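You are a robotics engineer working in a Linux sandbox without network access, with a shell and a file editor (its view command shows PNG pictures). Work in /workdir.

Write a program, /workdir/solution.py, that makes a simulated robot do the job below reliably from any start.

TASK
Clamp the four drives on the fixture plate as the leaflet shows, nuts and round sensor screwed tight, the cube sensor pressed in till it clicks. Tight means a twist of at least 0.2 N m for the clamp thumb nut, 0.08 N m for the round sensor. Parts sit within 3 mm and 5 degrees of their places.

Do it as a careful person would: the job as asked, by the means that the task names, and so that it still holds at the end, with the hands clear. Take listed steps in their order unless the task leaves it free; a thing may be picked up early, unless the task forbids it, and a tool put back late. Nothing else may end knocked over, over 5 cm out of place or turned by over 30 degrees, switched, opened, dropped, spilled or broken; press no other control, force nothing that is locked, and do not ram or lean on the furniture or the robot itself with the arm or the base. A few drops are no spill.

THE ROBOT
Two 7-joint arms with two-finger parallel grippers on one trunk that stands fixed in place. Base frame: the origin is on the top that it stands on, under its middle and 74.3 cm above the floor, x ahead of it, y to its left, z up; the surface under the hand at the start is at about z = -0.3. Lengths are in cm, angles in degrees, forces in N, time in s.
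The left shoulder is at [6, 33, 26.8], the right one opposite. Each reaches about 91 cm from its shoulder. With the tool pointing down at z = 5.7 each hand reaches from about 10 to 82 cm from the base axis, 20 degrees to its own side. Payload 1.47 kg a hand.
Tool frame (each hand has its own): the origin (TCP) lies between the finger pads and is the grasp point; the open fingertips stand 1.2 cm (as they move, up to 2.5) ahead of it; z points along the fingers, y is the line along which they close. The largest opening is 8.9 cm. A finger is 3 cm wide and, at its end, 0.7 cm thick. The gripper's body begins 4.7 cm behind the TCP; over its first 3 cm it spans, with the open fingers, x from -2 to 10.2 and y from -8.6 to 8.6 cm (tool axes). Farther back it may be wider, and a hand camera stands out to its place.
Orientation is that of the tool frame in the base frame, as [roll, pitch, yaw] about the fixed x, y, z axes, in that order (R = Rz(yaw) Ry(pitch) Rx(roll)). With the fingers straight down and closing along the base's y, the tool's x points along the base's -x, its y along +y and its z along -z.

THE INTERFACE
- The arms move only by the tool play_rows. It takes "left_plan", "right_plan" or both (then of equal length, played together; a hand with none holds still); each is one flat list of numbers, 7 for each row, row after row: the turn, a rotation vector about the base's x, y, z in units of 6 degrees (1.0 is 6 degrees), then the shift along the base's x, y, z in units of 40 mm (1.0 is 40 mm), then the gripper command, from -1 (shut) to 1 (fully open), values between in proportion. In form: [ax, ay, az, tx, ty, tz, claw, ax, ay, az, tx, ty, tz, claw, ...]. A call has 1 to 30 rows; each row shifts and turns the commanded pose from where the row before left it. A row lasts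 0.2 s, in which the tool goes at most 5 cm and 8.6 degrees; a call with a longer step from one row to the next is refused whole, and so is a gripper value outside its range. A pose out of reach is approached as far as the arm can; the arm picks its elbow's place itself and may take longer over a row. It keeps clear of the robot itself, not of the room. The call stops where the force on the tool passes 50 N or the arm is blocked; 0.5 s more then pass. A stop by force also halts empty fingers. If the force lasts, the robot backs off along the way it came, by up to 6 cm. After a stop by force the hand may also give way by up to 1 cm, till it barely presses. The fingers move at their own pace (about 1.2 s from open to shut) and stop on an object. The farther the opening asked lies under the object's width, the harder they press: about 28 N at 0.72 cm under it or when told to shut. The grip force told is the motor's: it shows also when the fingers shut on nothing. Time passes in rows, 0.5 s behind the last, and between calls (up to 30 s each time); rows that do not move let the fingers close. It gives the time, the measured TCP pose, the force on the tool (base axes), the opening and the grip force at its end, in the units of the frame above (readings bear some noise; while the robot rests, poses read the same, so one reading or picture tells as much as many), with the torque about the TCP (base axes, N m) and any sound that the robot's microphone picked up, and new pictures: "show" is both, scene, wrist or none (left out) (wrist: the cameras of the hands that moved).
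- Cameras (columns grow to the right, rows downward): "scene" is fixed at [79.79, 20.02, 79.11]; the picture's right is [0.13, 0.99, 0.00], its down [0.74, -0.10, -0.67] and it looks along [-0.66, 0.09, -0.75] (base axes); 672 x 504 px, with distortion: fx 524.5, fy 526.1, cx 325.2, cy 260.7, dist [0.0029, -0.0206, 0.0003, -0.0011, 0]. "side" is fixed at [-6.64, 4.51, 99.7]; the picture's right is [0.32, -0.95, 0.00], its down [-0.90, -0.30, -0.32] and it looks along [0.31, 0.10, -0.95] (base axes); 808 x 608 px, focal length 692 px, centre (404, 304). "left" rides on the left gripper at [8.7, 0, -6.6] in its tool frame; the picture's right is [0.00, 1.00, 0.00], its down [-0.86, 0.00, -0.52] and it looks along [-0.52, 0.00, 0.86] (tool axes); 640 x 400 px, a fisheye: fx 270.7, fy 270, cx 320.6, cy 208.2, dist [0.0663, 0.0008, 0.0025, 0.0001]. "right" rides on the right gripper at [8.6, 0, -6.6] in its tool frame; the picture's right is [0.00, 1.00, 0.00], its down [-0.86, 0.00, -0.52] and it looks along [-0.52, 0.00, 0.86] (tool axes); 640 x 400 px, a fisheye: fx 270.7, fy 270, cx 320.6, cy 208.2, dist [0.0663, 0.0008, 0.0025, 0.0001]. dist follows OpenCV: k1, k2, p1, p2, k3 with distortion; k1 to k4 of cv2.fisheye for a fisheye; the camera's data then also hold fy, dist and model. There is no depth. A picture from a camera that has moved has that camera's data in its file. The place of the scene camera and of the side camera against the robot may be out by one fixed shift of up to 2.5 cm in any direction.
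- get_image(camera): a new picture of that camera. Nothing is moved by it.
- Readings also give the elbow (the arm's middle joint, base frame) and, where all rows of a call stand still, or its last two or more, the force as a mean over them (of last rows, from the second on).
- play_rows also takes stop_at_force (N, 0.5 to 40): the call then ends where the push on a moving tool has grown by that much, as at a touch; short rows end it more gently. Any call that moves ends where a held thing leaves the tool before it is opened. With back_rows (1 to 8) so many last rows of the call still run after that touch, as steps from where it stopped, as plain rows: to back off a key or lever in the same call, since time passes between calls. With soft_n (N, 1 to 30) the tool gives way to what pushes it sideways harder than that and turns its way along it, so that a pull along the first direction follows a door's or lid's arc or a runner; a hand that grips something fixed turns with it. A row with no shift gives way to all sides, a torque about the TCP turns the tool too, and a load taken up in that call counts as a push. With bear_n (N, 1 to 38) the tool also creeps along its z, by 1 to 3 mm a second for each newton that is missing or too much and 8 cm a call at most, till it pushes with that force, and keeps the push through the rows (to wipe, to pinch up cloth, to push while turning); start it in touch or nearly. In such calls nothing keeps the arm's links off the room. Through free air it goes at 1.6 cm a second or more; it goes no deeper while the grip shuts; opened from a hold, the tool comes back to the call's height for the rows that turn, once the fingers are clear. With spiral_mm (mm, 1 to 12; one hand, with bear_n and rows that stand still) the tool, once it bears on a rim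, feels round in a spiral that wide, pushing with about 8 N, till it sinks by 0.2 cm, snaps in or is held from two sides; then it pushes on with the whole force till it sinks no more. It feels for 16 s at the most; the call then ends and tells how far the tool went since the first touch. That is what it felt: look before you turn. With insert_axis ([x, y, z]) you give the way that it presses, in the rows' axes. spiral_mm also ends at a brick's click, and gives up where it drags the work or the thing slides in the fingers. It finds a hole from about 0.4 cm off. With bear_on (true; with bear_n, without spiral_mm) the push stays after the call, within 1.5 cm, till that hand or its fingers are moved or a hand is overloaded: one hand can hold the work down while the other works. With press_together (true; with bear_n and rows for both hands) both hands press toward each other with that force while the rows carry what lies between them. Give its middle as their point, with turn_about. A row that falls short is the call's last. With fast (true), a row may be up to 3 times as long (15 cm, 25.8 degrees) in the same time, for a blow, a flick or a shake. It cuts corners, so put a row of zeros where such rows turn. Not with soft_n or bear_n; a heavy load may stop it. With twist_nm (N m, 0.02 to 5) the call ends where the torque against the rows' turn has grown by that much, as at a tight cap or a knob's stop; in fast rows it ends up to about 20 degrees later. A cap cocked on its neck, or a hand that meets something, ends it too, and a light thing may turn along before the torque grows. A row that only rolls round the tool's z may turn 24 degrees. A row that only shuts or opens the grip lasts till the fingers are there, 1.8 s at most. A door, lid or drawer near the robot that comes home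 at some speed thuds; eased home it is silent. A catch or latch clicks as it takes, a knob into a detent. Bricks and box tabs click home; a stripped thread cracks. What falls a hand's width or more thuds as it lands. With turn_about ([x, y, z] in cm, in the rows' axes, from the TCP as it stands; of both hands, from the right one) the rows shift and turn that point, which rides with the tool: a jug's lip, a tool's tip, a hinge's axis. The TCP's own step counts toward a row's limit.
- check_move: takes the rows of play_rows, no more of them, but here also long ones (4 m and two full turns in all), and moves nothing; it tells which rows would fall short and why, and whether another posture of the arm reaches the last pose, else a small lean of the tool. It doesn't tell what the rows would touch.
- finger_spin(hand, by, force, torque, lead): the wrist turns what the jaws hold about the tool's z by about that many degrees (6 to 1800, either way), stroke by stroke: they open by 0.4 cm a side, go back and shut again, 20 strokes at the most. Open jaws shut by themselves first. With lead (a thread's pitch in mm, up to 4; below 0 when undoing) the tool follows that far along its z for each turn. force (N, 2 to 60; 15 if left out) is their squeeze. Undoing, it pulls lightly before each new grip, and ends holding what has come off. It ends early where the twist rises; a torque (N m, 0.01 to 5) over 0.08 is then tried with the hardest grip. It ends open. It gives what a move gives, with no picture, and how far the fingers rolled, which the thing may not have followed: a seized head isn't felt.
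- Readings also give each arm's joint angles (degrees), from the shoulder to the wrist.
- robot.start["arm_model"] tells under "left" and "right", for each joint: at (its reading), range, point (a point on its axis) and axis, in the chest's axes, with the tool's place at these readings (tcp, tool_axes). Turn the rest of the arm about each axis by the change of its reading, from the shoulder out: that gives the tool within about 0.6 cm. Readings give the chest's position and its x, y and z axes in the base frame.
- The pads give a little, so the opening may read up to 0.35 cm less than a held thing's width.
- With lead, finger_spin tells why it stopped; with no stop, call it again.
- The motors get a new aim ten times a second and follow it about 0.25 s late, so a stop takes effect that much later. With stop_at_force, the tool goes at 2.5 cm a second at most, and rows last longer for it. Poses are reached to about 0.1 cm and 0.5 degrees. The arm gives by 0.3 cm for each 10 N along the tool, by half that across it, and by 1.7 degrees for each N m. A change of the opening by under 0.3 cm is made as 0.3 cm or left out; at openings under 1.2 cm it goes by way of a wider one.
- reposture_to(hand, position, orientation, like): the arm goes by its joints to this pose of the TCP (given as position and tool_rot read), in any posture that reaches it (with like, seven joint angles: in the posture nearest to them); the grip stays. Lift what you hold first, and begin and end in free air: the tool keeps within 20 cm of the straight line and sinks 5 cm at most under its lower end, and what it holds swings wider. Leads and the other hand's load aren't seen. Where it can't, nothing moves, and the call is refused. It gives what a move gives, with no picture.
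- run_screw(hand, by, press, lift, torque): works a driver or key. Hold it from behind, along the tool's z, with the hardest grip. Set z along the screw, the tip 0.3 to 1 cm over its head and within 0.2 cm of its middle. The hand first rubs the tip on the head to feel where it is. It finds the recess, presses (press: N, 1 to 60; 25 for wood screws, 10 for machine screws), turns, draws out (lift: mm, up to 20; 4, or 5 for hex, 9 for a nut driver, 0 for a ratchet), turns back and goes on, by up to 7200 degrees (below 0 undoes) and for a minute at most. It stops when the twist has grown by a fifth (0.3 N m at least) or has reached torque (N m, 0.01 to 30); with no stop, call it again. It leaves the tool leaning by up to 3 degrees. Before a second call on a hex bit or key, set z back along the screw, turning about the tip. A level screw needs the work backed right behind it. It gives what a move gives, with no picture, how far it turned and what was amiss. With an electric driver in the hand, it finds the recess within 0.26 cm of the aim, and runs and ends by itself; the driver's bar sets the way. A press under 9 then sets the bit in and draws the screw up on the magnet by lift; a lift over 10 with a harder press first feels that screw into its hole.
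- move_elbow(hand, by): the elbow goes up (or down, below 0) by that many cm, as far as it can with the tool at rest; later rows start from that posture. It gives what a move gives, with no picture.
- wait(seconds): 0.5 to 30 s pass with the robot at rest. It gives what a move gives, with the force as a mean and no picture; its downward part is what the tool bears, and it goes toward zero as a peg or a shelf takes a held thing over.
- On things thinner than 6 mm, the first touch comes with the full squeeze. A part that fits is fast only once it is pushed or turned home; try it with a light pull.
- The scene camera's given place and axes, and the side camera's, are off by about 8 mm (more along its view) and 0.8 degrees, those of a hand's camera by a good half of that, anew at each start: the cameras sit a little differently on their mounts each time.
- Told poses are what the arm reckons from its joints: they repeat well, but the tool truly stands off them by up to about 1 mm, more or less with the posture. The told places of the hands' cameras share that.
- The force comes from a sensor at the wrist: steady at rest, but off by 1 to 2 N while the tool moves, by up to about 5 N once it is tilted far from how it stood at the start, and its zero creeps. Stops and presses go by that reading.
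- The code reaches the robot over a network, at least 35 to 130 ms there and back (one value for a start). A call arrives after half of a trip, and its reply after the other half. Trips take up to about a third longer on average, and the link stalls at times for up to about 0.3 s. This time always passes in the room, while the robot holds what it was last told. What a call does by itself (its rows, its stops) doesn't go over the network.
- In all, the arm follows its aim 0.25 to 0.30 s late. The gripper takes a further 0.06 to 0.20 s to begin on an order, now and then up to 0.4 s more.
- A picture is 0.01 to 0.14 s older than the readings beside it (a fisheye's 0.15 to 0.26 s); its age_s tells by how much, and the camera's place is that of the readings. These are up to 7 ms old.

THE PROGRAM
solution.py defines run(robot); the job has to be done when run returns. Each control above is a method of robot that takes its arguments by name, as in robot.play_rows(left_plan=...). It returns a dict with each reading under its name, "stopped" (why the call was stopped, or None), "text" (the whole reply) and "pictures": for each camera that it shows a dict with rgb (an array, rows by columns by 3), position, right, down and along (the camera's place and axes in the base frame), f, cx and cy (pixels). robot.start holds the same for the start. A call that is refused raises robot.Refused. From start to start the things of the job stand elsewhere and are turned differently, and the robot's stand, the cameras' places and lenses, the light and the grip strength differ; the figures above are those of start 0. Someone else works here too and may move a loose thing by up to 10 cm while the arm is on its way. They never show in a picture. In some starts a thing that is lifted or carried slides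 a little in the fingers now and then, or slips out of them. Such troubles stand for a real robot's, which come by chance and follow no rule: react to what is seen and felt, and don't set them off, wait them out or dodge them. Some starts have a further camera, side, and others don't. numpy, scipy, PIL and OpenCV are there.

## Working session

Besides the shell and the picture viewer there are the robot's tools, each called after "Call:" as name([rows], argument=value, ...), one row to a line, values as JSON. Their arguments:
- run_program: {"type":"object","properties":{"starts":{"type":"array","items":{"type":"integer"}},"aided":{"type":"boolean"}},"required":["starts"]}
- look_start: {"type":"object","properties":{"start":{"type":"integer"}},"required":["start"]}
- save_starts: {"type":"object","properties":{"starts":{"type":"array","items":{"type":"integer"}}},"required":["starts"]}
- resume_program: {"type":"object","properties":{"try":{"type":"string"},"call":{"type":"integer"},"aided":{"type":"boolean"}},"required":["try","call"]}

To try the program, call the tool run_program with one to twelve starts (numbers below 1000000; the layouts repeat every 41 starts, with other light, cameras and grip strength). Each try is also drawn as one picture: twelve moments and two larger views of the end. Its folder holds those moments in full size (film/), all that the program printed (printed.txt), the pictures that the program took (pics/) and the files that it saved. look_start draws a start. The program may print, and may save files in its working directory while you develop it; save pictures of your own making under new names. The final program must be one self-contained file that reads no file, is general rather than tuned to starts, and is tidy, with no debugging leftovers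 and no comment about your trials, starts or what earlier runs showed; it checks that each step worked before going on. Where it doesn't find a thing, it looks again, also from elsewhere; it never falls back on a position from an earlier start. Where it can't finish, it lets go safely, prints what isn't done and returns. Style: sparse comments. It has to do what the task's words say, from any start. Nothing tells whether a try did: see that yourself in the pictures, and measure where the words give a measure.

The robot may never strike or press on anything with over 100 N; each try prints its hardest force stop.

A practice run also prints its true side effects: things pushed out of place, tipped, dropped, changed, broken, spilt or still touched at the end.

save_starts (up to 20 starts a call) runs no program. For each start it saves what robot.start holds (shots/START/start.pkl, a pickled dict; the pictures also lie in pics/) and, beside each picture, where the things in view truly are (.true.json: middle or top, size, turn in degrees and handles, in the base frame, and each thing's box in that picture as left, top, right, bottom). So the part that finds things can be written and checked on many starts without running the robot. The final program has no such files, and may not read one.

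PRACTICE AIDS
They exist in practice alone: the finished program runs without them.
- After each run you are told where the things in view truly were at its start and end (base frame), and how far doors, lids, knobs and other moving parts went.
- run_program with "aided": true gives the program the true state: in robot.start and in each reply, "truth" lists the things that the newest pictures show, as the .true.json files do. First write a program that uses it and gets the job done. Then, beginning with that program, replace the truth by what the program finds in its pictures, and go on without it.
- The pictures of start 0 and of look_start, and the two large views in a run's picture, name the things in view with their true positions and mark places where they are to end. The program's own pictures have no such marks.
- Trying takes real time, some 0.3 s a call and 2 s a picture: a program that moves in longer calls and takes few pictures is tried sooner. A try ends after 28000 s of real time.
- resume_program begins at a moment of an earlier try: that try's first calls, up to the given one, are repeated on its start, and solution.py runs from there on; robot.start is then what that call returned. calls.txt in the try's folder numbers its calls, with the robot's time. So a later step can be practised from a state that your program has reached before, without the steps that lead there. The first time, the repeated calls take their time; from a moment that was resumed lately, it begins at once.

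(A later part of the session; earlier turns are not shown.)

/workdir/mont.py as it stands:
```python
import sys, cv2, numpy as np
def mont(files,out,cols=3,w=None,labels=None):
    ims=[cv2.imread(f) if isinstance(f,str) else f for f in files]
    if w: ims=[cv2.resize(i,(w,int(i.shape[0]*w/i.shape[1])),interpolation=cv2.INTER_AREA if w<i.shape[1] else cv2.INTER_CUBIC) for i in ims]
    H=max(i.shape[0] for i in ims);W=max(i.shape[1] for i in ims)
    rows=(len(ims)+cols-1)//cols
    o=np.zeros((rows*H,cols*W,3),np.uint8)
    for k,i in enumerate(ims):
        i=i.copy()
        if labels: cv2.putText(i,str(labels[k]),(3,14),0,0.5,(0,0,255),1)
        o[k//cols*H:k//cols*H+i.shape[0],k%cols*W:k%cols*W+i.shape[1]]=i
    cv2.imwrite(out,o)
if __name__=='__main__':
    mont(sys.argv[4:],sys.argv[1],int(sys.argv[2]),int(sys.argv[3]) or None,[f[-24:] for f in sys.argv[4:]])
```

```bash
cd /workdir; cat rp.py; grep -n "get round" -B40 -A12 solution.py | head -120
```

```text
from dv import *
import json
# rebuild views of a clean run from its pictures alone
def replay(run):
    path='runs/'+run
    J=Job(Rb);H={h.name:h for h in J.hands};R=J.hands[0].readings
    def cam(p): return pose(p['position'],Rotation.from_matrix(np.c_[p['right'],p['down'],p['along']]).as_matrix())
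    M={h:inv(H[h].pose)@cam(Rb.start['pictures'][h]) for h in HANDS}
    calls=[int(l.split()[0]) for l in open(path+'/calls.txt') if 'get_image' in l]
    fs=dict(zip(calls,sorted((f for f in glob.glob(path+'/pics/*.png') if '/000_' not in f),key=lambda f:int(f.split('/')[-1].split('_')[0]))))
    def view(n,opening=8.88):
        f=fs[n];p=json.load(open(f[:-3]+'json'));p['rgb']=cv2.imread(f)[...,::-1].copy()
        h='left' if 'left' in os.path.basename(f) else 'right';T=cam(p)@inv(M[h]);a=H[h]
        Q=a.arm.solve(T);R[a.other.name+'_joint angles']=PARKED
        R[h+'_joint angles']=Q[np.argmin(np.abs(Q[:,2])+np.abs(Q[:,4]))] if len(Q) else PARKED
        R[h+'_position'],R[h+'_tool_rot'],R[h+'_gripper_width']=T[:3,3],Rotation.from_matrix(T[:3,:3]).as_euler('xyz',degrees=True),opening
        return View(p,a)
    S=J.scout;it=iter(calls)
    S.tour=lambda:[view(next(it)) for _ in range(12)];S.circle=lambda p:[view(next(it)) for _ in range(4)]
    S.survey()
    return J,view
1693-    """The sides to turn up next, on the shortest way to upright."""
1694-    def can_turn(a, b):
1695-        return abs(a @ b) < 0.5 and np.ptp(extent(shape, np.cross(a, b))) < 7.5
1696-
1697-    return [Z] if can_turn(up, Z) else [side for side in SIDES if can_turn(up, side) and can_turn(side, Z)]
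1698-
1699-
1700-def bench_goals(world, part, up, height=0.0):
1701-    """Poses on free spots of the bench with the given side up, and their costs."""
1702-    P = on_grid(world.level + 0.3)[::3, ::3].reshape(-1, 3)
1703-    room = np.min([on_map(world.bare, P) - 1, world.part_distance(P, [part], 8.0), world.robot_distance(P) - 5,
1704-                   P[:, 0] - 10], 0)
1705-    cost = 0.7 * (8 - room) + norm(P - part.last_seen) / 15
1706-    spots, goals = [], []
1707-    for i in np.argsort(np.where(room > 2.5, cost, np.inf))[:np.sum(room > 2.5)]:
1708-        if len(spots) < 8 and all(norm(P[i] - P[j]) > 5 for j in spots):
1709-            spots.append(i)
1710-    for i, yaw in itertools.product(spots, ANY_WAY):
1711-        T = flat(*P[i, :2], world.level + height, yaw) @ resting(part.shape, up)
1712-        body = apply(T, part.shape.skin[::5])
1713-        if min(world.distance(body, [part]).min(), on_map(world.bare, body).min()) > 1.2:
1714-            goals.append((T, cost[i]))
1715-    return goals
1716-
1717-
1718-def plan(hands, part, seats, sweep, look_ahead=True):
1719-    """The next move toward a seat: into it, onto another side, or else to a spot with more room."""
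1720-    world, up = hands[0].world, side_up(part.pose)
1721-
1722-    def sequel(goal):
1723-        if any(goal is seat for seat in seats):
1724-            return 0
1725-        with part.imagined(goal):
1726-            move = plan(hands, part, seats, sweep, False)
1727-        return 3 * crowding(world, goal @ move[1].tool, move[1], [part]) if move else np.inf
1728-
1729-    def moves():
1730-        if up is Z:
1731-            yield upright_grasps(part), [(seat, 0) for seat in seats], sweep
1732-        else:
1733:            # To get round the middle of an upturned nut, the fingertips have to stand out past its rim.
1734-            overhang = 0.5 * (part.kind == "nut" and up[2] < 0)
1735-            for side in next_sides(part.shape, up):
1736-                yield turning_grasps(part, up, side, overhang), bench_goals(world, part, side, 0.7 * overhang), 0
1737-        if look_ahead:
1738-            elsewhere = [goal for goal in bench_goals(world, part, up) if differ(goal[0], part.pose, 3, 20)]
1739-            yield shifting_grasps(part, up), elsewhere, 0
1740-
1741-    return next(filter(None, (choose(hands, part, *move, look_ahead and sequel) for move in moves())), None)
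1742-
1743-
1744-def plan_aside(hands, part):
1745-    """A move that lays a part out of the way, if it can be in the slot that it came from."""
--
2093-        self.hands = left, right = [Hand(robot, name, readings, self.world) for name in HANDS]
2094-        left.other, right.other = right, left
2095-        self.plate = Part("plate", "fixture plate")
2096-        self.steps = leaflet_steps(self.plate)
2097-        self.world.parts += [self.plate] + [step.part for step in self.steps]
2098-        self.scout = Scout(self.world, self.hands, self.plate)
2099-        self.towed, self.doubt = False, None
2100-
2101-    def above(self, hand, T):
2102-        return raised(T, self.world, hand.load, hand.held)
2103-
2104-    def withdraw(self, hand):
2105-        """Rises from the work; an empty hand first slackens its fingers."""
2106-        high = self.above(hand, hand.aim)
2107-        if gap(high, hand.aim)[0] > 0.1:
2108-            if not hand.load and hand.asked < hand.opening - 0.2:
2109-                hand.grip(hand.opening + 0.7)
2110-            hand.rise(high)
2111-
2112-    def reach(self, hand, part, grasp):
2113-        """Follows a part by sight till the fingers hold it."""
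2114-        def hover():
2115-            return raised(part.pose @ grasp.tool, self.world, part, inv(grasp.tool))
2116-
2117-        hand.grip(grasp.opening)
2118-        hand.travel([hover(), part.pose @ grasp.tool])
2119-        views = [hand.look()]
2120-        if not self.scout.follow(part, views, 0.25):
2121-            raise Trouble(f"the {part.name} is no longer where it was")
2122-        out = part.pose[:3, :3] @ side_up(part.pose)
2123-        near = pose(4 * out) @ part.pose @ grasp.tool
2124-        if not hand.feel(near):
2125-            raise Trouble(f"something is in the way of the {part.name}")
2126-        views.append(hand.look())
2127-        before, hand.tare = part.centre, hand.weight
2128-        if not self.scout.follow(part, views[1:], 0.25) or norm(part.centre - before) > 0.3:
2129-            raise Trouble(f"the {part.name} is no longer where it was")
2130-        self.scout.follow(part, views, 0.08)
2131-        T = part.pose @ grasp.tool
2132-        if not hand.feel(T) and gap(hand.pose, T)[0] > 0.3:
2133:            raise Trouble(f"the fingers do not get round the {part.name}")
2134-        miss = untwist(inv(hand.pose) @ T) * [1, 0, 1, 0, 1, 0]
2135-        hand.grip(0)
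2136-        if abs(hand.opening - grasp.width) > grasp.tolerance:
2137-            raise Trouble(f"the fingers did not close on the {part.name}")
2138-        hand.load, hand.held, hand.load_width = part, twist(miss) @ inv(grasp.tool), hand.opening
2139-        origin, part.pose, hand.sag = part.pose, None, -hand.pose[2, :3]
2140-        return origin
2141-
2142-    def lift(self, hand):
2143-        """Raises the load, but lets it go again if it is held fast or takes something heavier along."""
2144-        part, before = hand.load, max(hand.weight, hand.tare)
2145-        rise = min((self.above(hand, hand.aim) - hand.aim)[2, 3], 2.5)
--
2200-            bias -= np.clip(touches[-1][:3] - guess, -0.1, 0.1) * [0.5, 0.5, 0]
2201-            guess = likeliest_seat(np.array(touches), lever)
2202-        raise Trouble(f"the {part.name} does not go into its seat")
2203-
2204-    def leave(self, hand, part, opening, up=0.2, on_plate=False):
2205-        """Opens, draws back, and tells whether the part is seen to stay in the pose expected."""
2206-        hand.grip(opening)
2207-        hand.feel(shift(z=4) @ hand.aim, 8)
2208-        views = [hand.look()]
2209-        self.withdraw(hand)
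2210-        if part.kind in SEEN_END_ON:
2211-            views += hand.look_askance() or self.scout.circle(part.centre)
```

View /workdir/runs/049_start157/film.png

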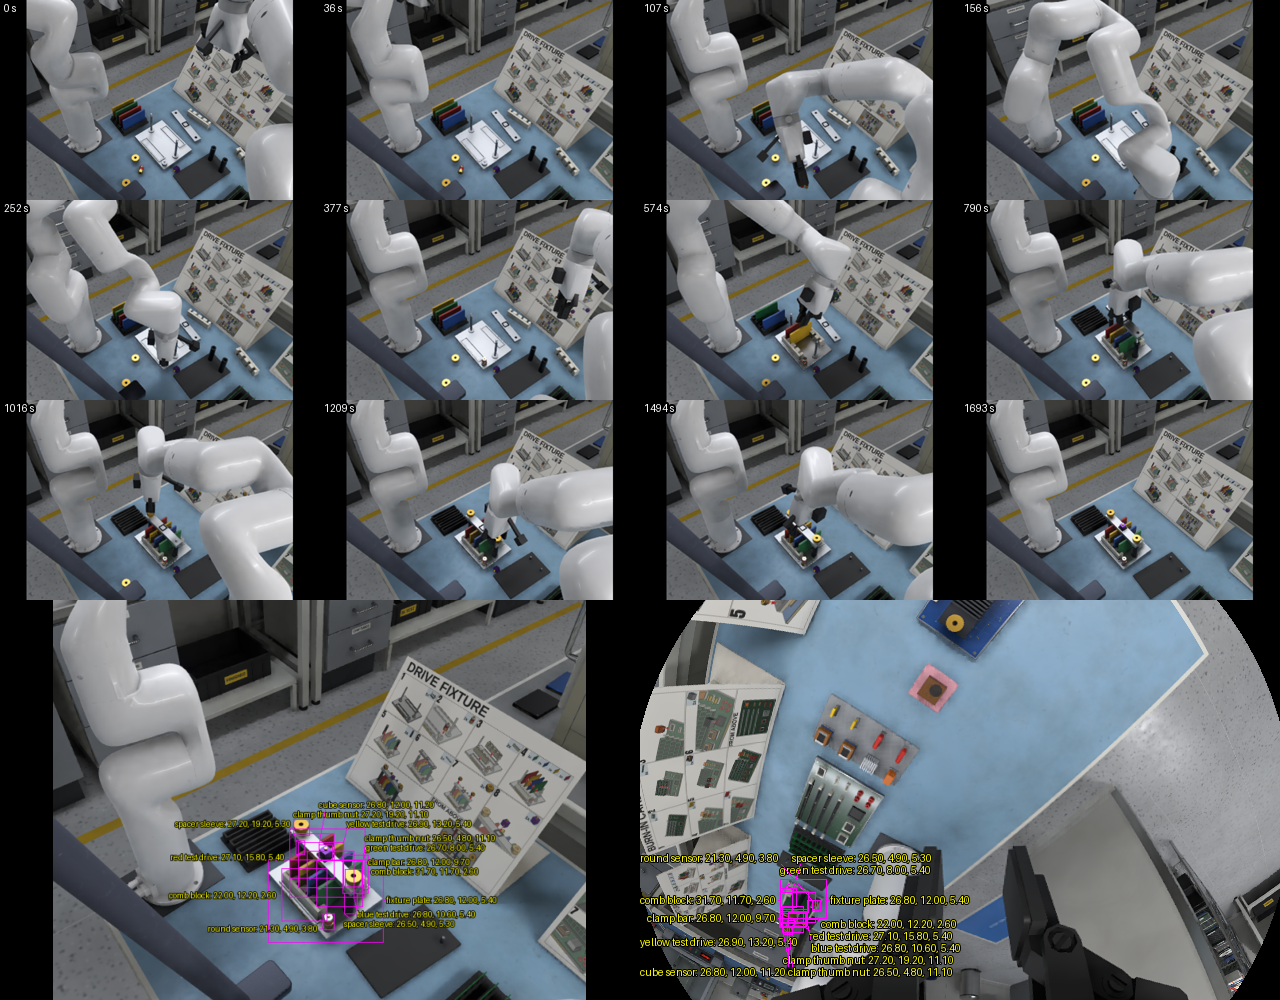

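```bash
cd /workdir; cat full.py crop.py; tail -n 150 runs/049_start157/calls.txt | cut -c1-170
```

```text
import glob,cv2,sys
from mont import mont
run=sys.argv[1];ns=list(map(int,sys.argv[2:]))
calls=[int(l.split()[0]) for l in open(f'runs/{run}/calls.txt') if 'get_image' in l]
fs=sorted((f for f in glob.glob(f'runs/{run}/pics/*.png') if '/000_' not in f),key=lambda f:int(f.split('/')[-1].split('_')[0]))
M=dict(zip(calls,fs));print([M[n] for n in ns])
mont([cv2.imread(M[n]) for n in ns],'v/a.png',2,640,ns)
import glob,cv2,json,sys,numpy as np
from mont import mont
run=sys.argv[1];Pt=np.array(eval(sys.argv[2]),float);ns=list(map(int,sys.argv[3:]))
calls=[int(l.split()[0]) for l in open(f'runs/{run}/calls.txt') if 'get_image' in l]
fs=sorted((f for f in glob.glob(f'runs/{run}/pics/*.png') if '/000_' not in f),key=lambda f:int(f.split('/')[-1].split('_')[0]))
M=dict(zip(calls,fs));ims=[]
for n in ns:
    f=M[n];j=json.load(open(f[:-3]+'json'))
    P=Pt-np.array(j['position']);R=np.array([j['right'],j['down'],j['along']]);c=R@P
    r=np.hypot(*c[:2]);th=np.arctan2(r,c[2]);td=th*(1+.0663*th*th)
    u=j['cx']+j['f']*td*c[0]/r;v=j['cy']+j['f']*td*c[1]/r
    ims.append(cv2.getRectSubPix(cv2.imread(f),(170,140),(float(u),float(v))))
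mont(ims,'v/a.png',4,340,ns)
637 1422.5 s wait
638 1422.6 s get_image
639 1428.3 s reposture_to
640 1429.3 s wait
641 1429.4 s get_image
642 1454.4 s play_rows
643 1456.9 s reposture_to
644 1459.3 s reposture_to
645 1462.9 s reposture_to
646 1464.9 s reposture_to
647 1467.3 s reposture_to
648 1469.1 s reposture_to
649 1469.1 s check_move
650 1470.2 s wait
651 1470.2 s get_image
652 1475.0 s play_rows
653 1476.1 s wait
654 1476.1 s get_image
655 1477.3 s play_rows
656 1479.1 s play_rows
657 1480.7 s reposture_to
658 1482.2 s reposture_to
659 1484.5 s reposture_to
660 1486.2 s reposture_to
661 1488.8 s play_rows
662 1489.8 s wait
663 1489.8 s get_image
664 1492.5 s reposture_to
665 1493.5 s wait
666 1493.6 s get_image
667 1496.0 s reposture_to
668 1497.1 s wait
669 1497.1 s get_image
670 1499.5 s reposture_to
671 1500.6 s wait
672 1500.6 s get_image
673 1528.9 s play_rows
674 1531.7 s reposture_to
675 1533.6 s reposture_to
676 1536.2 s reposture_to
677 1538.9 s reposture_to
678 1538.9 s check_move
679 1539.9 s wait
680 1540.0 s get_image
681 1544.8 s play_rows
682 1545.8 s wait
683 1545.9 s get_image
684 1548.1 s play_rows
685 1549.5 s play_rows
686 1551.1 s play_rows
687 1553.8 s play_rows
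688 1556.0 s reposture_to
689 1558.3 s reposture_to
690 1558.3 s check_move
691 1559.3 s wait
692 1559.4 s get_image
693 1565.5 s play_rows
694 1566.5 s wait
695 1566.6 s get_image
696 1567.5 s play_rows
697 1568.8 s play_rows
698 1569.8 s play_rows
699 1572.2 s play_rows
700 1573.2 s wait
701 1573.3 s get_image
702 1576.0 s play_rows
703 1579.3 s play_rows
704 1582.6 s reposture_to
705 1585.8 s reposture_to
706 1588.3 s reposture_to
707 1591.1 s reposture_to
708 1591.2 s check_move
709 1592.2 s wait
710 1592.2 s get_image
711 1597.8 s play_rows
712 1598.9 s wait
713 1598.9 s get_image
714 1601.4 s play_rows
715 1602.8 s play_rows
716 1604.5 s play_rows
717 1606.7 s play_rows
718 1609.1 s reposture_to
719 1610.6 s reposture_to
720 1612.2 s reposture_to
721 1612.2 s check_move
722 1613.2 s wait
723 1613.3 s get_image
724 1619.4 s play_rows
725 1620.4 s wait
726 1620.5 s get_image
727 1621.4 s play_rows
728 1622.7 s play_rows
729 1623.8 s play_rows
730 1626.2 s play_rows
731 1627.3 s wait
732 1627.3 s get_image
733 1629.3 s play_rows
734 1630.2 s play_rows
735 1632.5 s reposture_to
736 1634.6 s reposture_to
737 1635.4 s reposture_to
738 1635.5 s check_move
739 1636.5 s wait
740 1636.5 s get_image
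741 1641.3 s play_rows
742 1642.4 s wait
743 1642.4 s get_image
744 1644.9 s play_rows
745 1646.2 s play_rows
746 1647.8 s play_rows
747 1650.0 s play_rows
748 1651.9 s reposture_to
749 1652.0 s check_move
750 1653.0 s wait
751 1653.0 s get_image
752 1655.1 s play_rows
753 1656.1 s wait
754 1656.1 s get_image
755 1657.1 s play_rows
756 1658.7 s play_rows
757 1659.9 s play_rows
758 1660.6 s play_rows
759 1662.2 s play_rows
760 1663.2 s wait
761 1664.3 s wait
762 1665.0 s play_rows
763 1666.1 s wait
764 1666.9 s play_rows
765 1667.9 s wait
766 1668.8 s play_rows
767 1669.8 s wait
768 1670.6 s play_rows
769 1671.6 s wait
770 1672.4 s play_rows
771 1673.4 s wait
772 1674.2 s play_rows
773 1675.3 s wait
774 1676.0 s play_rows
775 1677.1 s wait
776 1677.8 s play_rows
777 1678.9 s wait
778 1679.7 s play_rows
779 1680.8 s play_rows
780 1682.0 s play_rows
781 1684.4 s play_rows
782 1685.4 s wait
783 1685.5 s get_image
784 1688.3 s reposture_to
785 1691.2 s reposture_to
786 1693.1 s reposture_to
```

```bash
cd /workdir && sed -n 2140,2436p solution.py
```

```text
        return origin

    def lift(self, hand):
        """Raises the load, but lets it go again if it is held fast or takes something heavier along."""
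        part, before = hand.load, max(hand.weight, hand.tare)
        rise = min((self.above(hand, hand.aim) - hand.aim)[2, 3], 2.5)
        if not hand.feel(shift(z=rise) @ hand.aim, 30) or hand.weight - before > MOST_WEIGHT:
            self.drop_gently(hand)
            raise Trouble(f"the {part.name} is stuck")
        self.withdraw(hand)

    def bring(self, hand, place, base, entry, sweep=0):
        """Carries the load to just over a place on a base part, or else in the room; gives the tool's pose for it."""
        part = hand.load

        def target():
            return (base.pose @ place if base else place) @ inv(hand.held)

        def carry():
            hand.travel([self.above(hand, target()), target()] + swings(target(), 1.3 * sweep)[::6])
            return hand.look()

        views = [carry()]
        if base and not self.scout.follow(self.plate, views, 0.2):
            self.scout.locate(self.plate)
            views = [carry()]
        self.scout.sight_load(hand, views[0])
        if not hand.feel(shift(z=entry + 0.8) @ target()):
            raise Trouble(f"something is in the way of the {part.name}")
        views.append(hand.look())
        self.scout.sight_load(hand, views[1])
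        if base and not self.scout.follow(base, views, 0.12 if base is self.plate else 0.05):
            raise Trouble(f"the {base.name} is no longer where it was")
        return target()

    def offer(self, hand, T, entry):
        """Lowers the load till it touches, and tries again a little aside while it only meets the rim."""
        part, threaded = hand.load, entry and hand.load.kind in THREADS
        seat = flat(*(T @ hand.held)[:3, 3], yaw_of(T))
        tool, lever = inv(seat) @ T, np.radians(part.shape.half[:2].max())
        guess, bias, touches, hand.heard = np.zeros(3), np.zeros(3), [], ""
        while len(touches) < (14 if entry else 2):
            x, y, ends = guess + bias
            aimed = seat @ flat(x, y, 0, ends / lever) @ tool
            hand.feel(shift(z=max(hand.aim[2, 3] - T[2, 3], 0)) @ aimed, 8)
            hand.feel(shift(z=-0.5) @ aimed, 7 if len(touches) > 1 else 4, 2.5 if entry > 5 else 1.5)
            # Once past the rim, it is only rubbing on its guide.
            for force in (9, 12, 15):
                if not threaded and 0.3 < (hand.pose - T)[2, 3] < entry - 0.95:
                    hand.feel(shift(z=-0.2) @ aimed, force, 1.5)
            at = inv(seat) @ hand.pose @ inv(tool)
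            touches.append([at[0, 3], at[1, 3], yaw_of(at) * lever, at[2, 3]])
            if threaded:
                hand.line(shift(z=-0.15) @ hand.aim)
            elif clicked(hand) or has_entered([touch[3] for touch in touches], entry):
                return
            # A thread that has taken holds the part down.
            held_down = not hand.feel(shift(z=0.6) @ hand.aim, 4 if threaded else 10, 1.5)
            if held_down and threaded and at[2, 3] < entry + 0.3:
                return
            bias -= np.clip(touches[-1][:3] - guess, -0.1, 0.1) * [0.5, 0.5, 0]
            guess = likeliest_seat(np.array(touches), lever)
        raise Trouble(f"the {part.name} does not go into its seat")

    def leave(self, hand, part, opening, up=0.2, on_plate=False):
        """Opens, draws back, and tells whether the part is seen to stay in the pose expected."""
        hand.grip(opening)
        hand.feel(shift(z=4) @ hand.aim, 8)
        views = [hand.look()]
        self.withdraw(hand)
        if part.kind in SEEN_END_ON:
            views += hand.look_askance() or self.scout.circle(part.centre)
        if on_plate:
            self.scout.follow(self.plate, views, 0.15)
        return self.scout.follow(part, views, 0.1, up)

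    def set_down(self, hand, grasp, place):
        part = hand.load
        entry = 2.0 if part.kind in HOLDER_FLOORS and side_up(place) is Z else 0.0
        self.offer(hand, self.bring(hand, place, None, entry), entry)
        hand.unload(self.world.settled(part, place))
        if not self.leave(hand, part, grasp.opening, 0.2 if part.kind in SEEN_END_ON else 0.0):
            raise Trouble(f"the {part.name} did not stay as it was set down")

    def tow(self, hand, grasp, goal):
        """Slides the plate over the bench by a stud."""
        slide = (goal - self.plate.pose)[:3, 3]
        self.reach(hand, self.plate, grasp)
        self.towed = True
        try:
            hand.feel(pose(slide) @ hand.aim, 20, 1.5)
        finally:
            hand.load = None
            self.plate.lay(self.world.settled(self.plate, hand.aim @ hand.held))
            hand.grip(grasp.opening)
        self.withdraw(hand)
        stud = grasp.tool[:3, 3]
        self.scout.locate(self.plate, [self.plate.pose @ about(stud, turn(Z, angle)) for angle in range(-18, 19, 3)])

    def drag(self, part, hand, touch, goal):
        """Slides a part that the fingers cannot get round, with the shut fingertips on its top."""
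        T = part.pose @ touch.tool
        hand.grip(0)
        hand.travel([raised(T, self.world), T, goal @ touch.tool])
        hand.shunned.append(T)
        if not hand.feel(shift(z=1) @ T) or hand.feel(shift(z=-0.5) @ T, 3, 1.0):
            raise Trouble(f"the fingertips do not meet the {part.name}")
        hand.line(shift(z=-0.2) @ hand.aim)
        hand.feel(goal @ inv(part.pose) @ hand.aim, 15, 1.5)
        self.withdraw(hand)
        self.scout.locate(part, [blend(part.pose, goal, share) for share in (0.5, 0.75, 1)])

    def screw(self, hand, part, sweep):
        """Turns a part till it is tight; the round sensor in single strokes, which keep the hand off the stud."""
        torque, lead, turns = THREADS[part.kind]
        middle, rolled = hand.aim, 0.0
        while rolled < 360 * turns:
            stroke = 1080
            if part.kind == "round":
                stroke = 2 * sweep if rolled else sweep
                if rolled:
                    hand.line(pose(hand.aim[:3, 3], (middle @ turn(Z, -sweep))[:3, :3]))
            reply = hand.call("finger_spin", hand=hand.name, by=stroke, torque=torque, lead=lead)
            hand.aim, hand.asked = hand.pose, hand.opening
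            if reply["stopped"]:
                return "torque asked" in reply["stopped"]
            rolled += max(float(reply.get("fingers rolled", stroke)), 30)
        return False

    def press(self, hand):
        """Pushes ever harder till a click is heard, steering out the side force so that the push stays straight."""
        start, zero = hand.aim, hand.rest()
        for push in np.r_[np.arange(5, MOST_PUSH, 3), [MOST_PUSH] * 3]:
            if clicked(hand) or hand.pose[2, 3] < start[2, 3] - 0.35:
                break
            if not hand.line(pose((hand.rest() - zero - push * Z) * [0.022, 0.022, 0.035]) @ hand.aim):
                break
        hand.line(pose(hand.pose[:3, 3], start[:3, :3]), 3)
        return clicked(hand)

    def seat(self, hand, grasp, step, T):
        part = step.part
        self.offer(hand, T, step.entry)
        hand.unload(T @ hand.held)
        if part.kind in THREADS:
            step.fastened = self.screw(hand, part, step.sweep)
        elif part.kind == "cube":
            step.fastened = self.press(hand) or self.press_from_above(hand, grasp)
        stays = self.leave(hand, part, max(grasp.opening, hand.asked), on_plate=part.kind in FASTENED)
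        if not (stays and step.sits()):
            raise Trouble(f"the {part.name} is not seen in its seat")
        if not step.fastened:
            raise Trouble(f"the {part.name} is not fast yet")

    def press_from_above(self, hand, grasp):
        """Presses with the fingertips on the cube's top, to either side of its pin."""
        hand.grip(grasp.opening)
        hand.feel(shift(z=2) @ hand.aim)
        hand.grip(0.9)
        return not hand.feel(shift(z=-2) @ hand.aim, 4, 1.0) and self.press(hand)

    def begin(self, move):
        """Puts the hand that makes a move first in the list."""
        self.hands.sort(key=lambda hand: hand is not move[0])
        return move

    def advance(self, step):
        """Makes the next move that brings a part toward its seat."""
        part, seats = step.part, [step.base.pose @ seat for seat in step.seats]
        started = part.kind in FASTENED and step.sits(step.entry + 0.3)
        step.sweep = seat_sweep(self.hands, part, [part.pose] if started else seats)
        if part.kind == "round" and (step.sweep or 0) < 20 and not (started or self.towed):
            move = plan_tow(self.hands, self.plate, part, step.seats)
            if move:
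                return self.tow(*self.begin(move))
        if step.sweep is None:
            raise Trouble(f"no hand can get at the seat of the {part.name}")
        move = plan(self.hands, part, [part.pose] if started else seats, step.sweep, not started)
        if not move:
            move = None if started else plan_drag(self.hands, part)
            if not move:
                raise Trouble(f"no hand can get at the {part.name}")
            return self.drag(part, *self.begin(move))
        self.carry_out(step, move, next((own for own, T in zip(step.seats, seats) if T is move[2]), None), started)

    def take_off(self, step):
        self.scout.loosen(step.part)
        move = plan_aside(self.hands, step.part)
        if not move:
            raise Trouble(f"no hand can get at the {step.part.name}")
        self.carry_out(step, move)

    def carry_out(self, step, move, seat=None, started=False):
        """Takes a part to a free spot or into a seat, or goes on fastening it there."""
        hand, grasp, goal = self.begin(move)
        part, at = step.part, step.part.pose
        step.hunches = [at]
        try:
            step.hunches = [self.reach(hand, part, grasp)]
            if started:
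                return self.seat(hand, grasp, step, shift(z=(step.base.pose @ step.seats[0] - at)[2, 3]) @ hand.aim)
            self.lift(hand)
            at = goal
            if seat is None:
                return self.set_down(hand, grasp, goal)
            self.seat(hand, grasp, step, self.bring(hand, seat, step.base, step.entry, step.sweep))
        except Trouble:
            hand.shunned.append(at @ grasp.tool)
            self.put_back(hand, grasp, step.hunches[0])
            raise

    def put_back(self, hand, grasp, origin):
        """Frees a hand of its load: where that came from, on a free spot, or at last straight below."""
        if hand.load:
            spots = sorted(bench_goals(self.world, hand.load, side_up(origin)),
                           key=lambda goal: goal[1] + gap(goal[0], origin)[1] / 30)
            places = (T for T, _ in spots if np.isfinite(crowding(self.world, T @ inv(hand.held), grasp, [])))
            for place in [origin, *itertools.islice(places, 4)]:
                if hand.load:
                    with contextlib.suppress(Trouble):
                        self.lift(hand)
                        self.set_down(hand, grasp, place)
        self.drop_gently(hand)

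    def drop_gently(self, hand):
        if hand.load:
            hand.feel(hand.lowest())
            self.leave(hand, hand.unload(hand.pose @ hand.held), hand.opening + 0.7)

    def open_steps(self):
        return [step for step in self.steps if step.part not in self.scout.built]

    def uppermost(self, step):
        """The step itself, or the later one whose part has to come off before this one's can be handled."""
        poses = step.part.pose, step.base.pose @ step.seats[0]
        P = np.concatenate([apply(shift(z=z) @ T, step.part.shape.skin[::3]) for T in poses for z in range(1, 10)])
        for later in self.steps[:self.steps.index(step):-1]:
            if later.part.pose is not None and later.part.distance(P).min() < -0.2:
                return self.uppermost(later)
        return step

    def work_at(self, step):
        if self.doubt or step.part.pose is None:
            sought = self.doubt = self.doubt or step
            seat = sought.base.pose @ sought.seats[0]
            self.scout.locate(sought.part, sought.hunches + [seat, shift(z=min(sought.entry, 1.0)) @ seat])
        elif step.fastened and step.sits():
            self.scout.build_in(step)
        else:
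            self.doubt = self.uppermost(step)
            if self.doubt is step:
                self.advance(step)
            else:
                self.take_off(self.doubt)
        self.doubt = None

    def do(self, step):
        """Works at a step till it is done, or till an earlier one is seen to have come undone."""
        for hand in self.hands:
            hand.shunned = []
        while self.open_steps()[:1] == [step]:
            step.rounds += 1
            if step.rounds > 40:
                raise Trouble(f"the {step.part.name} does not get to its seat")
            try:
                self.work_at(step)
            except Trouble as trouble:
                print(f"Trying again: {trouble}.")
                step.troubles += 1
                with contextlib.suppress(NoWay):
                    self.withdraw(self.hands[0])
                if step.troubles == 5:
                    self.doubt.part.pose = self.doubt.part.last_seen = None
                if step.troubles > 9:
                    raise

    def clear_away(self):
        for hand in self.hands:
            for action in (self.drop_gently, self.withdraw, Hand.park):
                with contextlib.suppress(Trouble):
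                    action(hand)


def run(robot):
    job = Job(robot)
    try:
        job.scout.survey()
        while job.open_steps():
            job.do(job.open_steps()[0])
    except Trouble as trouble:
        print(f"Stopping: {trouble}.")
    except Exception as error:
        print(f"Stopping on an error: {error!r}.")
    job.clear_away()
    left = [step.part.name for step in job.open_steps()]
    print("Not done: " + ", ".join(left) + "." if left else "The fixture is built.")
```

```bash
cd /workdir && grep get_image runs/049_start157/calls.txt | tail -n 40 | tr '\n' ';'; echo; sed -n 560,640p runs/049_start157/calls.txt | cut -c1-60 | tr '\n' ';'
```

```text
559 1246.3 s get_image;569 1276.7 s get_image;572 1282.6 s get_image;578 1289.5 s get_image;581 1293.0 s get_image;584 1298.1 s get_image;587 1301.6 s get_image;595 1341.6 s get_image;598 1347.5 s get_image;604 1355.8 s get_image;607 1359.4 s get_image;610 1362.9 s get_image;613 1366.4 s get_image;623 1402.7 s get_image;626 1408.6 s get_image;632 1415.5 s get_image;635 1419.1 s get_image;638 1422.6 s get_image;641 1429.4 s get_image;651 1470.2 s get_image;654 1476.1 s get_image;663 1489.8 s get_image;666 1493.6 s get_image;669 1497.1 s get_image;672 1500.6 s get_image;680 1540.0 s get_image;683 1545.9 s get_image;692 1559.4 s get_image;695 1566.6 s get_image;701 1573.3 s get_image;710 1592.2 s get_image;713 1598.9 s get_image;723 1613.3 s get_image;726 1620.5 s get_image;732 1627.3 s get_image;740 1636.5 s get_image;743 1642.4 s get_image;751 1653.0 s get_image;754 1656.1 s get_image;783 1685.5 s get_image;
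560 1265.5 s play_rows;561 1267.2 s reposture_to;562 1269.1 s reposture_to;563 1270.7 s reposture_to;564 1272.7 s reposture_to;565 1274.8 s reposture_to;566 1275.6 s reposture_to;567 1275.7 s check_move;568 1276.7 s wait;569 1276.7 s get_image;570 1281.5 s play_rows;571 1282.6 s wait;572 1282.6 s get_image;573 1283.7 s play_rows;574 1285.5 s play_rows;575 1286.7 s reposture_to;576 1288.5 s play_rows;577 1289.5 s wait;578 1289.5 s get_image;579 1291.9 s reposture_to;580 1292.9 s wait;581 1293.0 s get_image;582 1297.0 s reposture_to;583 1298.1 s wait;584 1298.1 s get_image;585 1300.5 s reposture_to;586 1301.6 s wait;587 1301.6 s get_image;588 1330.4 s play_rows;589 1333.1 s reposture_to;590 1335.8 s reposture_to;591 1338.2 s reposture_to;592 1340.5 s reposture_to;593 1340.6 s check_move;594 1341.6 s wait;595 1341.6 s get_image;596 1346.5 s play_rows;597 1347.5 s wait;598 1347.5 s get_image;599 1348.7 s play_rows;600 1351.2 s play_rows;601 1353.2 s reposture_to;602 1354.8 s play_rows;603 1355.8 s wait;604 1355.8 s get_image;605 1358.3 s reposture_to;606 1359.3 s wait;607 1359.4 s get_image;608 1361.8 s reposture_to;609 1362.8 s wait;610 1362.9 s get_image;611 1365.3 s reposture_to;612 1366.4 s wait;613 1366.4 s get_image;614 1388.7 s play_rows;615 1391.2 s reposture_to;616 1393.6 s reposture_to;617 1394.6 s reposture_to;618 1397.7 s reposture_to;619 1400.5 s reposture_to;620 1401.6 s reposture_to;621 1401.6 s check_move;622 1402.7 s wait;623 1402.7 s get_image;624 1407.5 s play_rows;625 1408.6 s wait;626 1408.6 s get_image;627 1409.7 s play_rows;628 1411.5 s play_rows;629 1412.7 s reposture_to;630 1414.5 s play_rows;631 1415.5 s wait;632 1415.5 s get_image;633 1418.0 s reposture_to;634 1419.0 s wait;635 1419.1 s get_image;636 1421.5 s reposture_to;637 1422.5 s wait;638 1422.6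 s get_image;639 1428.3 s reposture_to;640 1429.3 s wait;
```

```bash
cd /workdir && python3 crop.py 049_start157 "[23.1,0.4,0.9]" 569 572 578 581 595 598 623 626 651 654 680 683; grep -n "def upright_grasps" -A32 solution.py; grep -n "def crowding" -A45 solution.py
```

```text
1557:def upright_grasps(part):
1558-    ways, width, floor, spares, offsets, leans = HOLDS[part.kind]
1559-    for way, spare, offset, lean in itertools.product(ways, spares, offsets, np.radians(leans)):
1560-        along, closing = turn(Z, way)[:3, :2].T
1561-        yield Grasp(along * (offset + 0.7 * np.sin(lean)) + Z * (floor + 1.5 * abs(np.sin(lean))),
1562-                    along * np.sin(lean) - Z * np.cos(lean), closing, width, spare,
1563-                    1.2 * abs(offset) + 8 * abs(lean) + 3 * (spares[0] - spare))
1564-
1565-
1566-def extent(shape, direction):
1567-    reach = shape.corners @ direction
1568-    return reach.min(), reach.max()
1569-
1570-
1571-def turning_grasps(part, up, new_up, overhang=0.0):
1572-    """Slanted grasps with which a part can be set down on another side."""
1573-    (floor, top), (new_floor, new_top) = extent(part.shape, up), extent(part.shape, new_up)
1574-    closing = np.cross(new_up, up)
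1575-    sides = extent(part.shape, closing)
1576-    for side, slant, cost in ((1, 34, 0), (1, 27, 1.5), (-1, 56, 0.5), (-1, 63, 2)):
1577-        s, c = np.sin(np.radians(slant)), np.cos(np.radians(slant))
1578-        tip = (closing * np.mean(sides) + up * max(floor + 0.25 + 1.5 * s, (floor + top) / 2 - c, top - 3.5)
1579-               + new_up * max(new_floor + 0.2 - overhang + 1.5 * c, (new_floor + new_top) / 2 - 1.5 * s - c))
1580-        yield Grasp(tip, -c * up - s * new_up, side * closing, np.ptp(sides), 1.2, cost)
1581-
1582-
1583-def bite(shape, tip, approach, closing):
1584-    """Where along their line the pads would close on a part; None unless they get a hold on faces square to them."""
1585-    x, y, z = ((shape.skin - tip) @ np.c_[np.cross(closing, approach), closing, approach]).T
1586-    inside = np.minimum(1.5 - np.abs(x), -z)
1587-    met, held = y[inside > -0.1], y[(inside > 0.15) & (np.abs(shape.skin_normals @ closing) > 0.95)]
1588-    return (met.min(), met.max()) if len(held) and np.ptp(held) > max(np.ptp(met) - 0.3, 0.62) else None
1589-
1620:def crowding(world, T, grasp, without):
1621-    """How tight the hand sits between other things; infinite where it does not fit."""
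1622-    cost = 0.0
1623-    for P, least, ample, lowest in zip(hand_points((grasp.width, grasp.opening)), (0.12, 0.45), (0.6, 1.5), (0.0, 0.7)):
1624-        P = apply(T, P)
1625-        room = min(world.distance(P, without, 2.0).min(), world.robot_distance(P[::2]).min() - 0.2,
1626-                   world.berth_distance(P).min())
1627-        if room < least or P[:, 2].min() < world.level + lowest:
1628-            return np.inf
1629-        cost += 5 * max(0, 1 - room / ample) ** 2
1630-    return cost + 2 * (world.part_distance(apply(T, SIGHT_LINE), without).min() < 0.6)
1631-
1632-
1633-def swings(T, sweep):
1634-    return [T @ turn(Z, a) for a in np.linspace(-sweep, sweep, 7)] if sweep else [T]
1635-
1636-
1637-def tightness(hand, part, grasp, T, sweep):
1638-    return max(crowding(hand.world, swing, grasp, [part]) for swing in swings(T, sweep))
1639-
1640-
1641-def arm_strain(hand, part, grasp, T, sweep):
1642-    poses = [raised(T, hand.world, part, inv(grasp.tool)), T] + swings(T, 1.3 * sweep)[::6]
1643-    return hand.postures(poses)[1].min(initial=np.inf)
1644-
1645-
1646-def seat_sweep(hands, part, seats):
1647-    """The widest of a part's sweeps for which there is room at a seat; None if no hand gets there."""
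1648-    for sweep, grasp, seat in itertools.product(SWEEPS.get(part.kind, [0]), upright_grasps(part), seats):
1649-        T = seat @ grasp.tool
1650-        if np.isfinite(tightness(hands[0], part, grasp, T, sweep)):
1651-            if any(np.isfinite(arm_strain(hand, part, grasp, T, sweep)) for hand in hands):
1652-                return sweep
1653-    return None
1654-
1655-
1656-def choose(hands, part, grasps, goals, sweep=0, sequel=None):
1657-    """The best hand, grasp and goal for bringing a part to one of the goals (pose, cost), or None.
1658-
1659-    Without `sequel`, which tells the cost of going on from a goal, the first that works is taken.
1660-    """
1661-    world, options, known = hands[0].world, [], {}
1662-    goals = [(goal, extra + gap(part.pose, goal)[1] / 150) for goal, extra in goals]
1663-    for grasp in grasps:
1664-        cost = grasp.cost + crowding(world, part.pose @ grasp.tool, grasp, [part])
1665-        if np.isfinite(cost):
```

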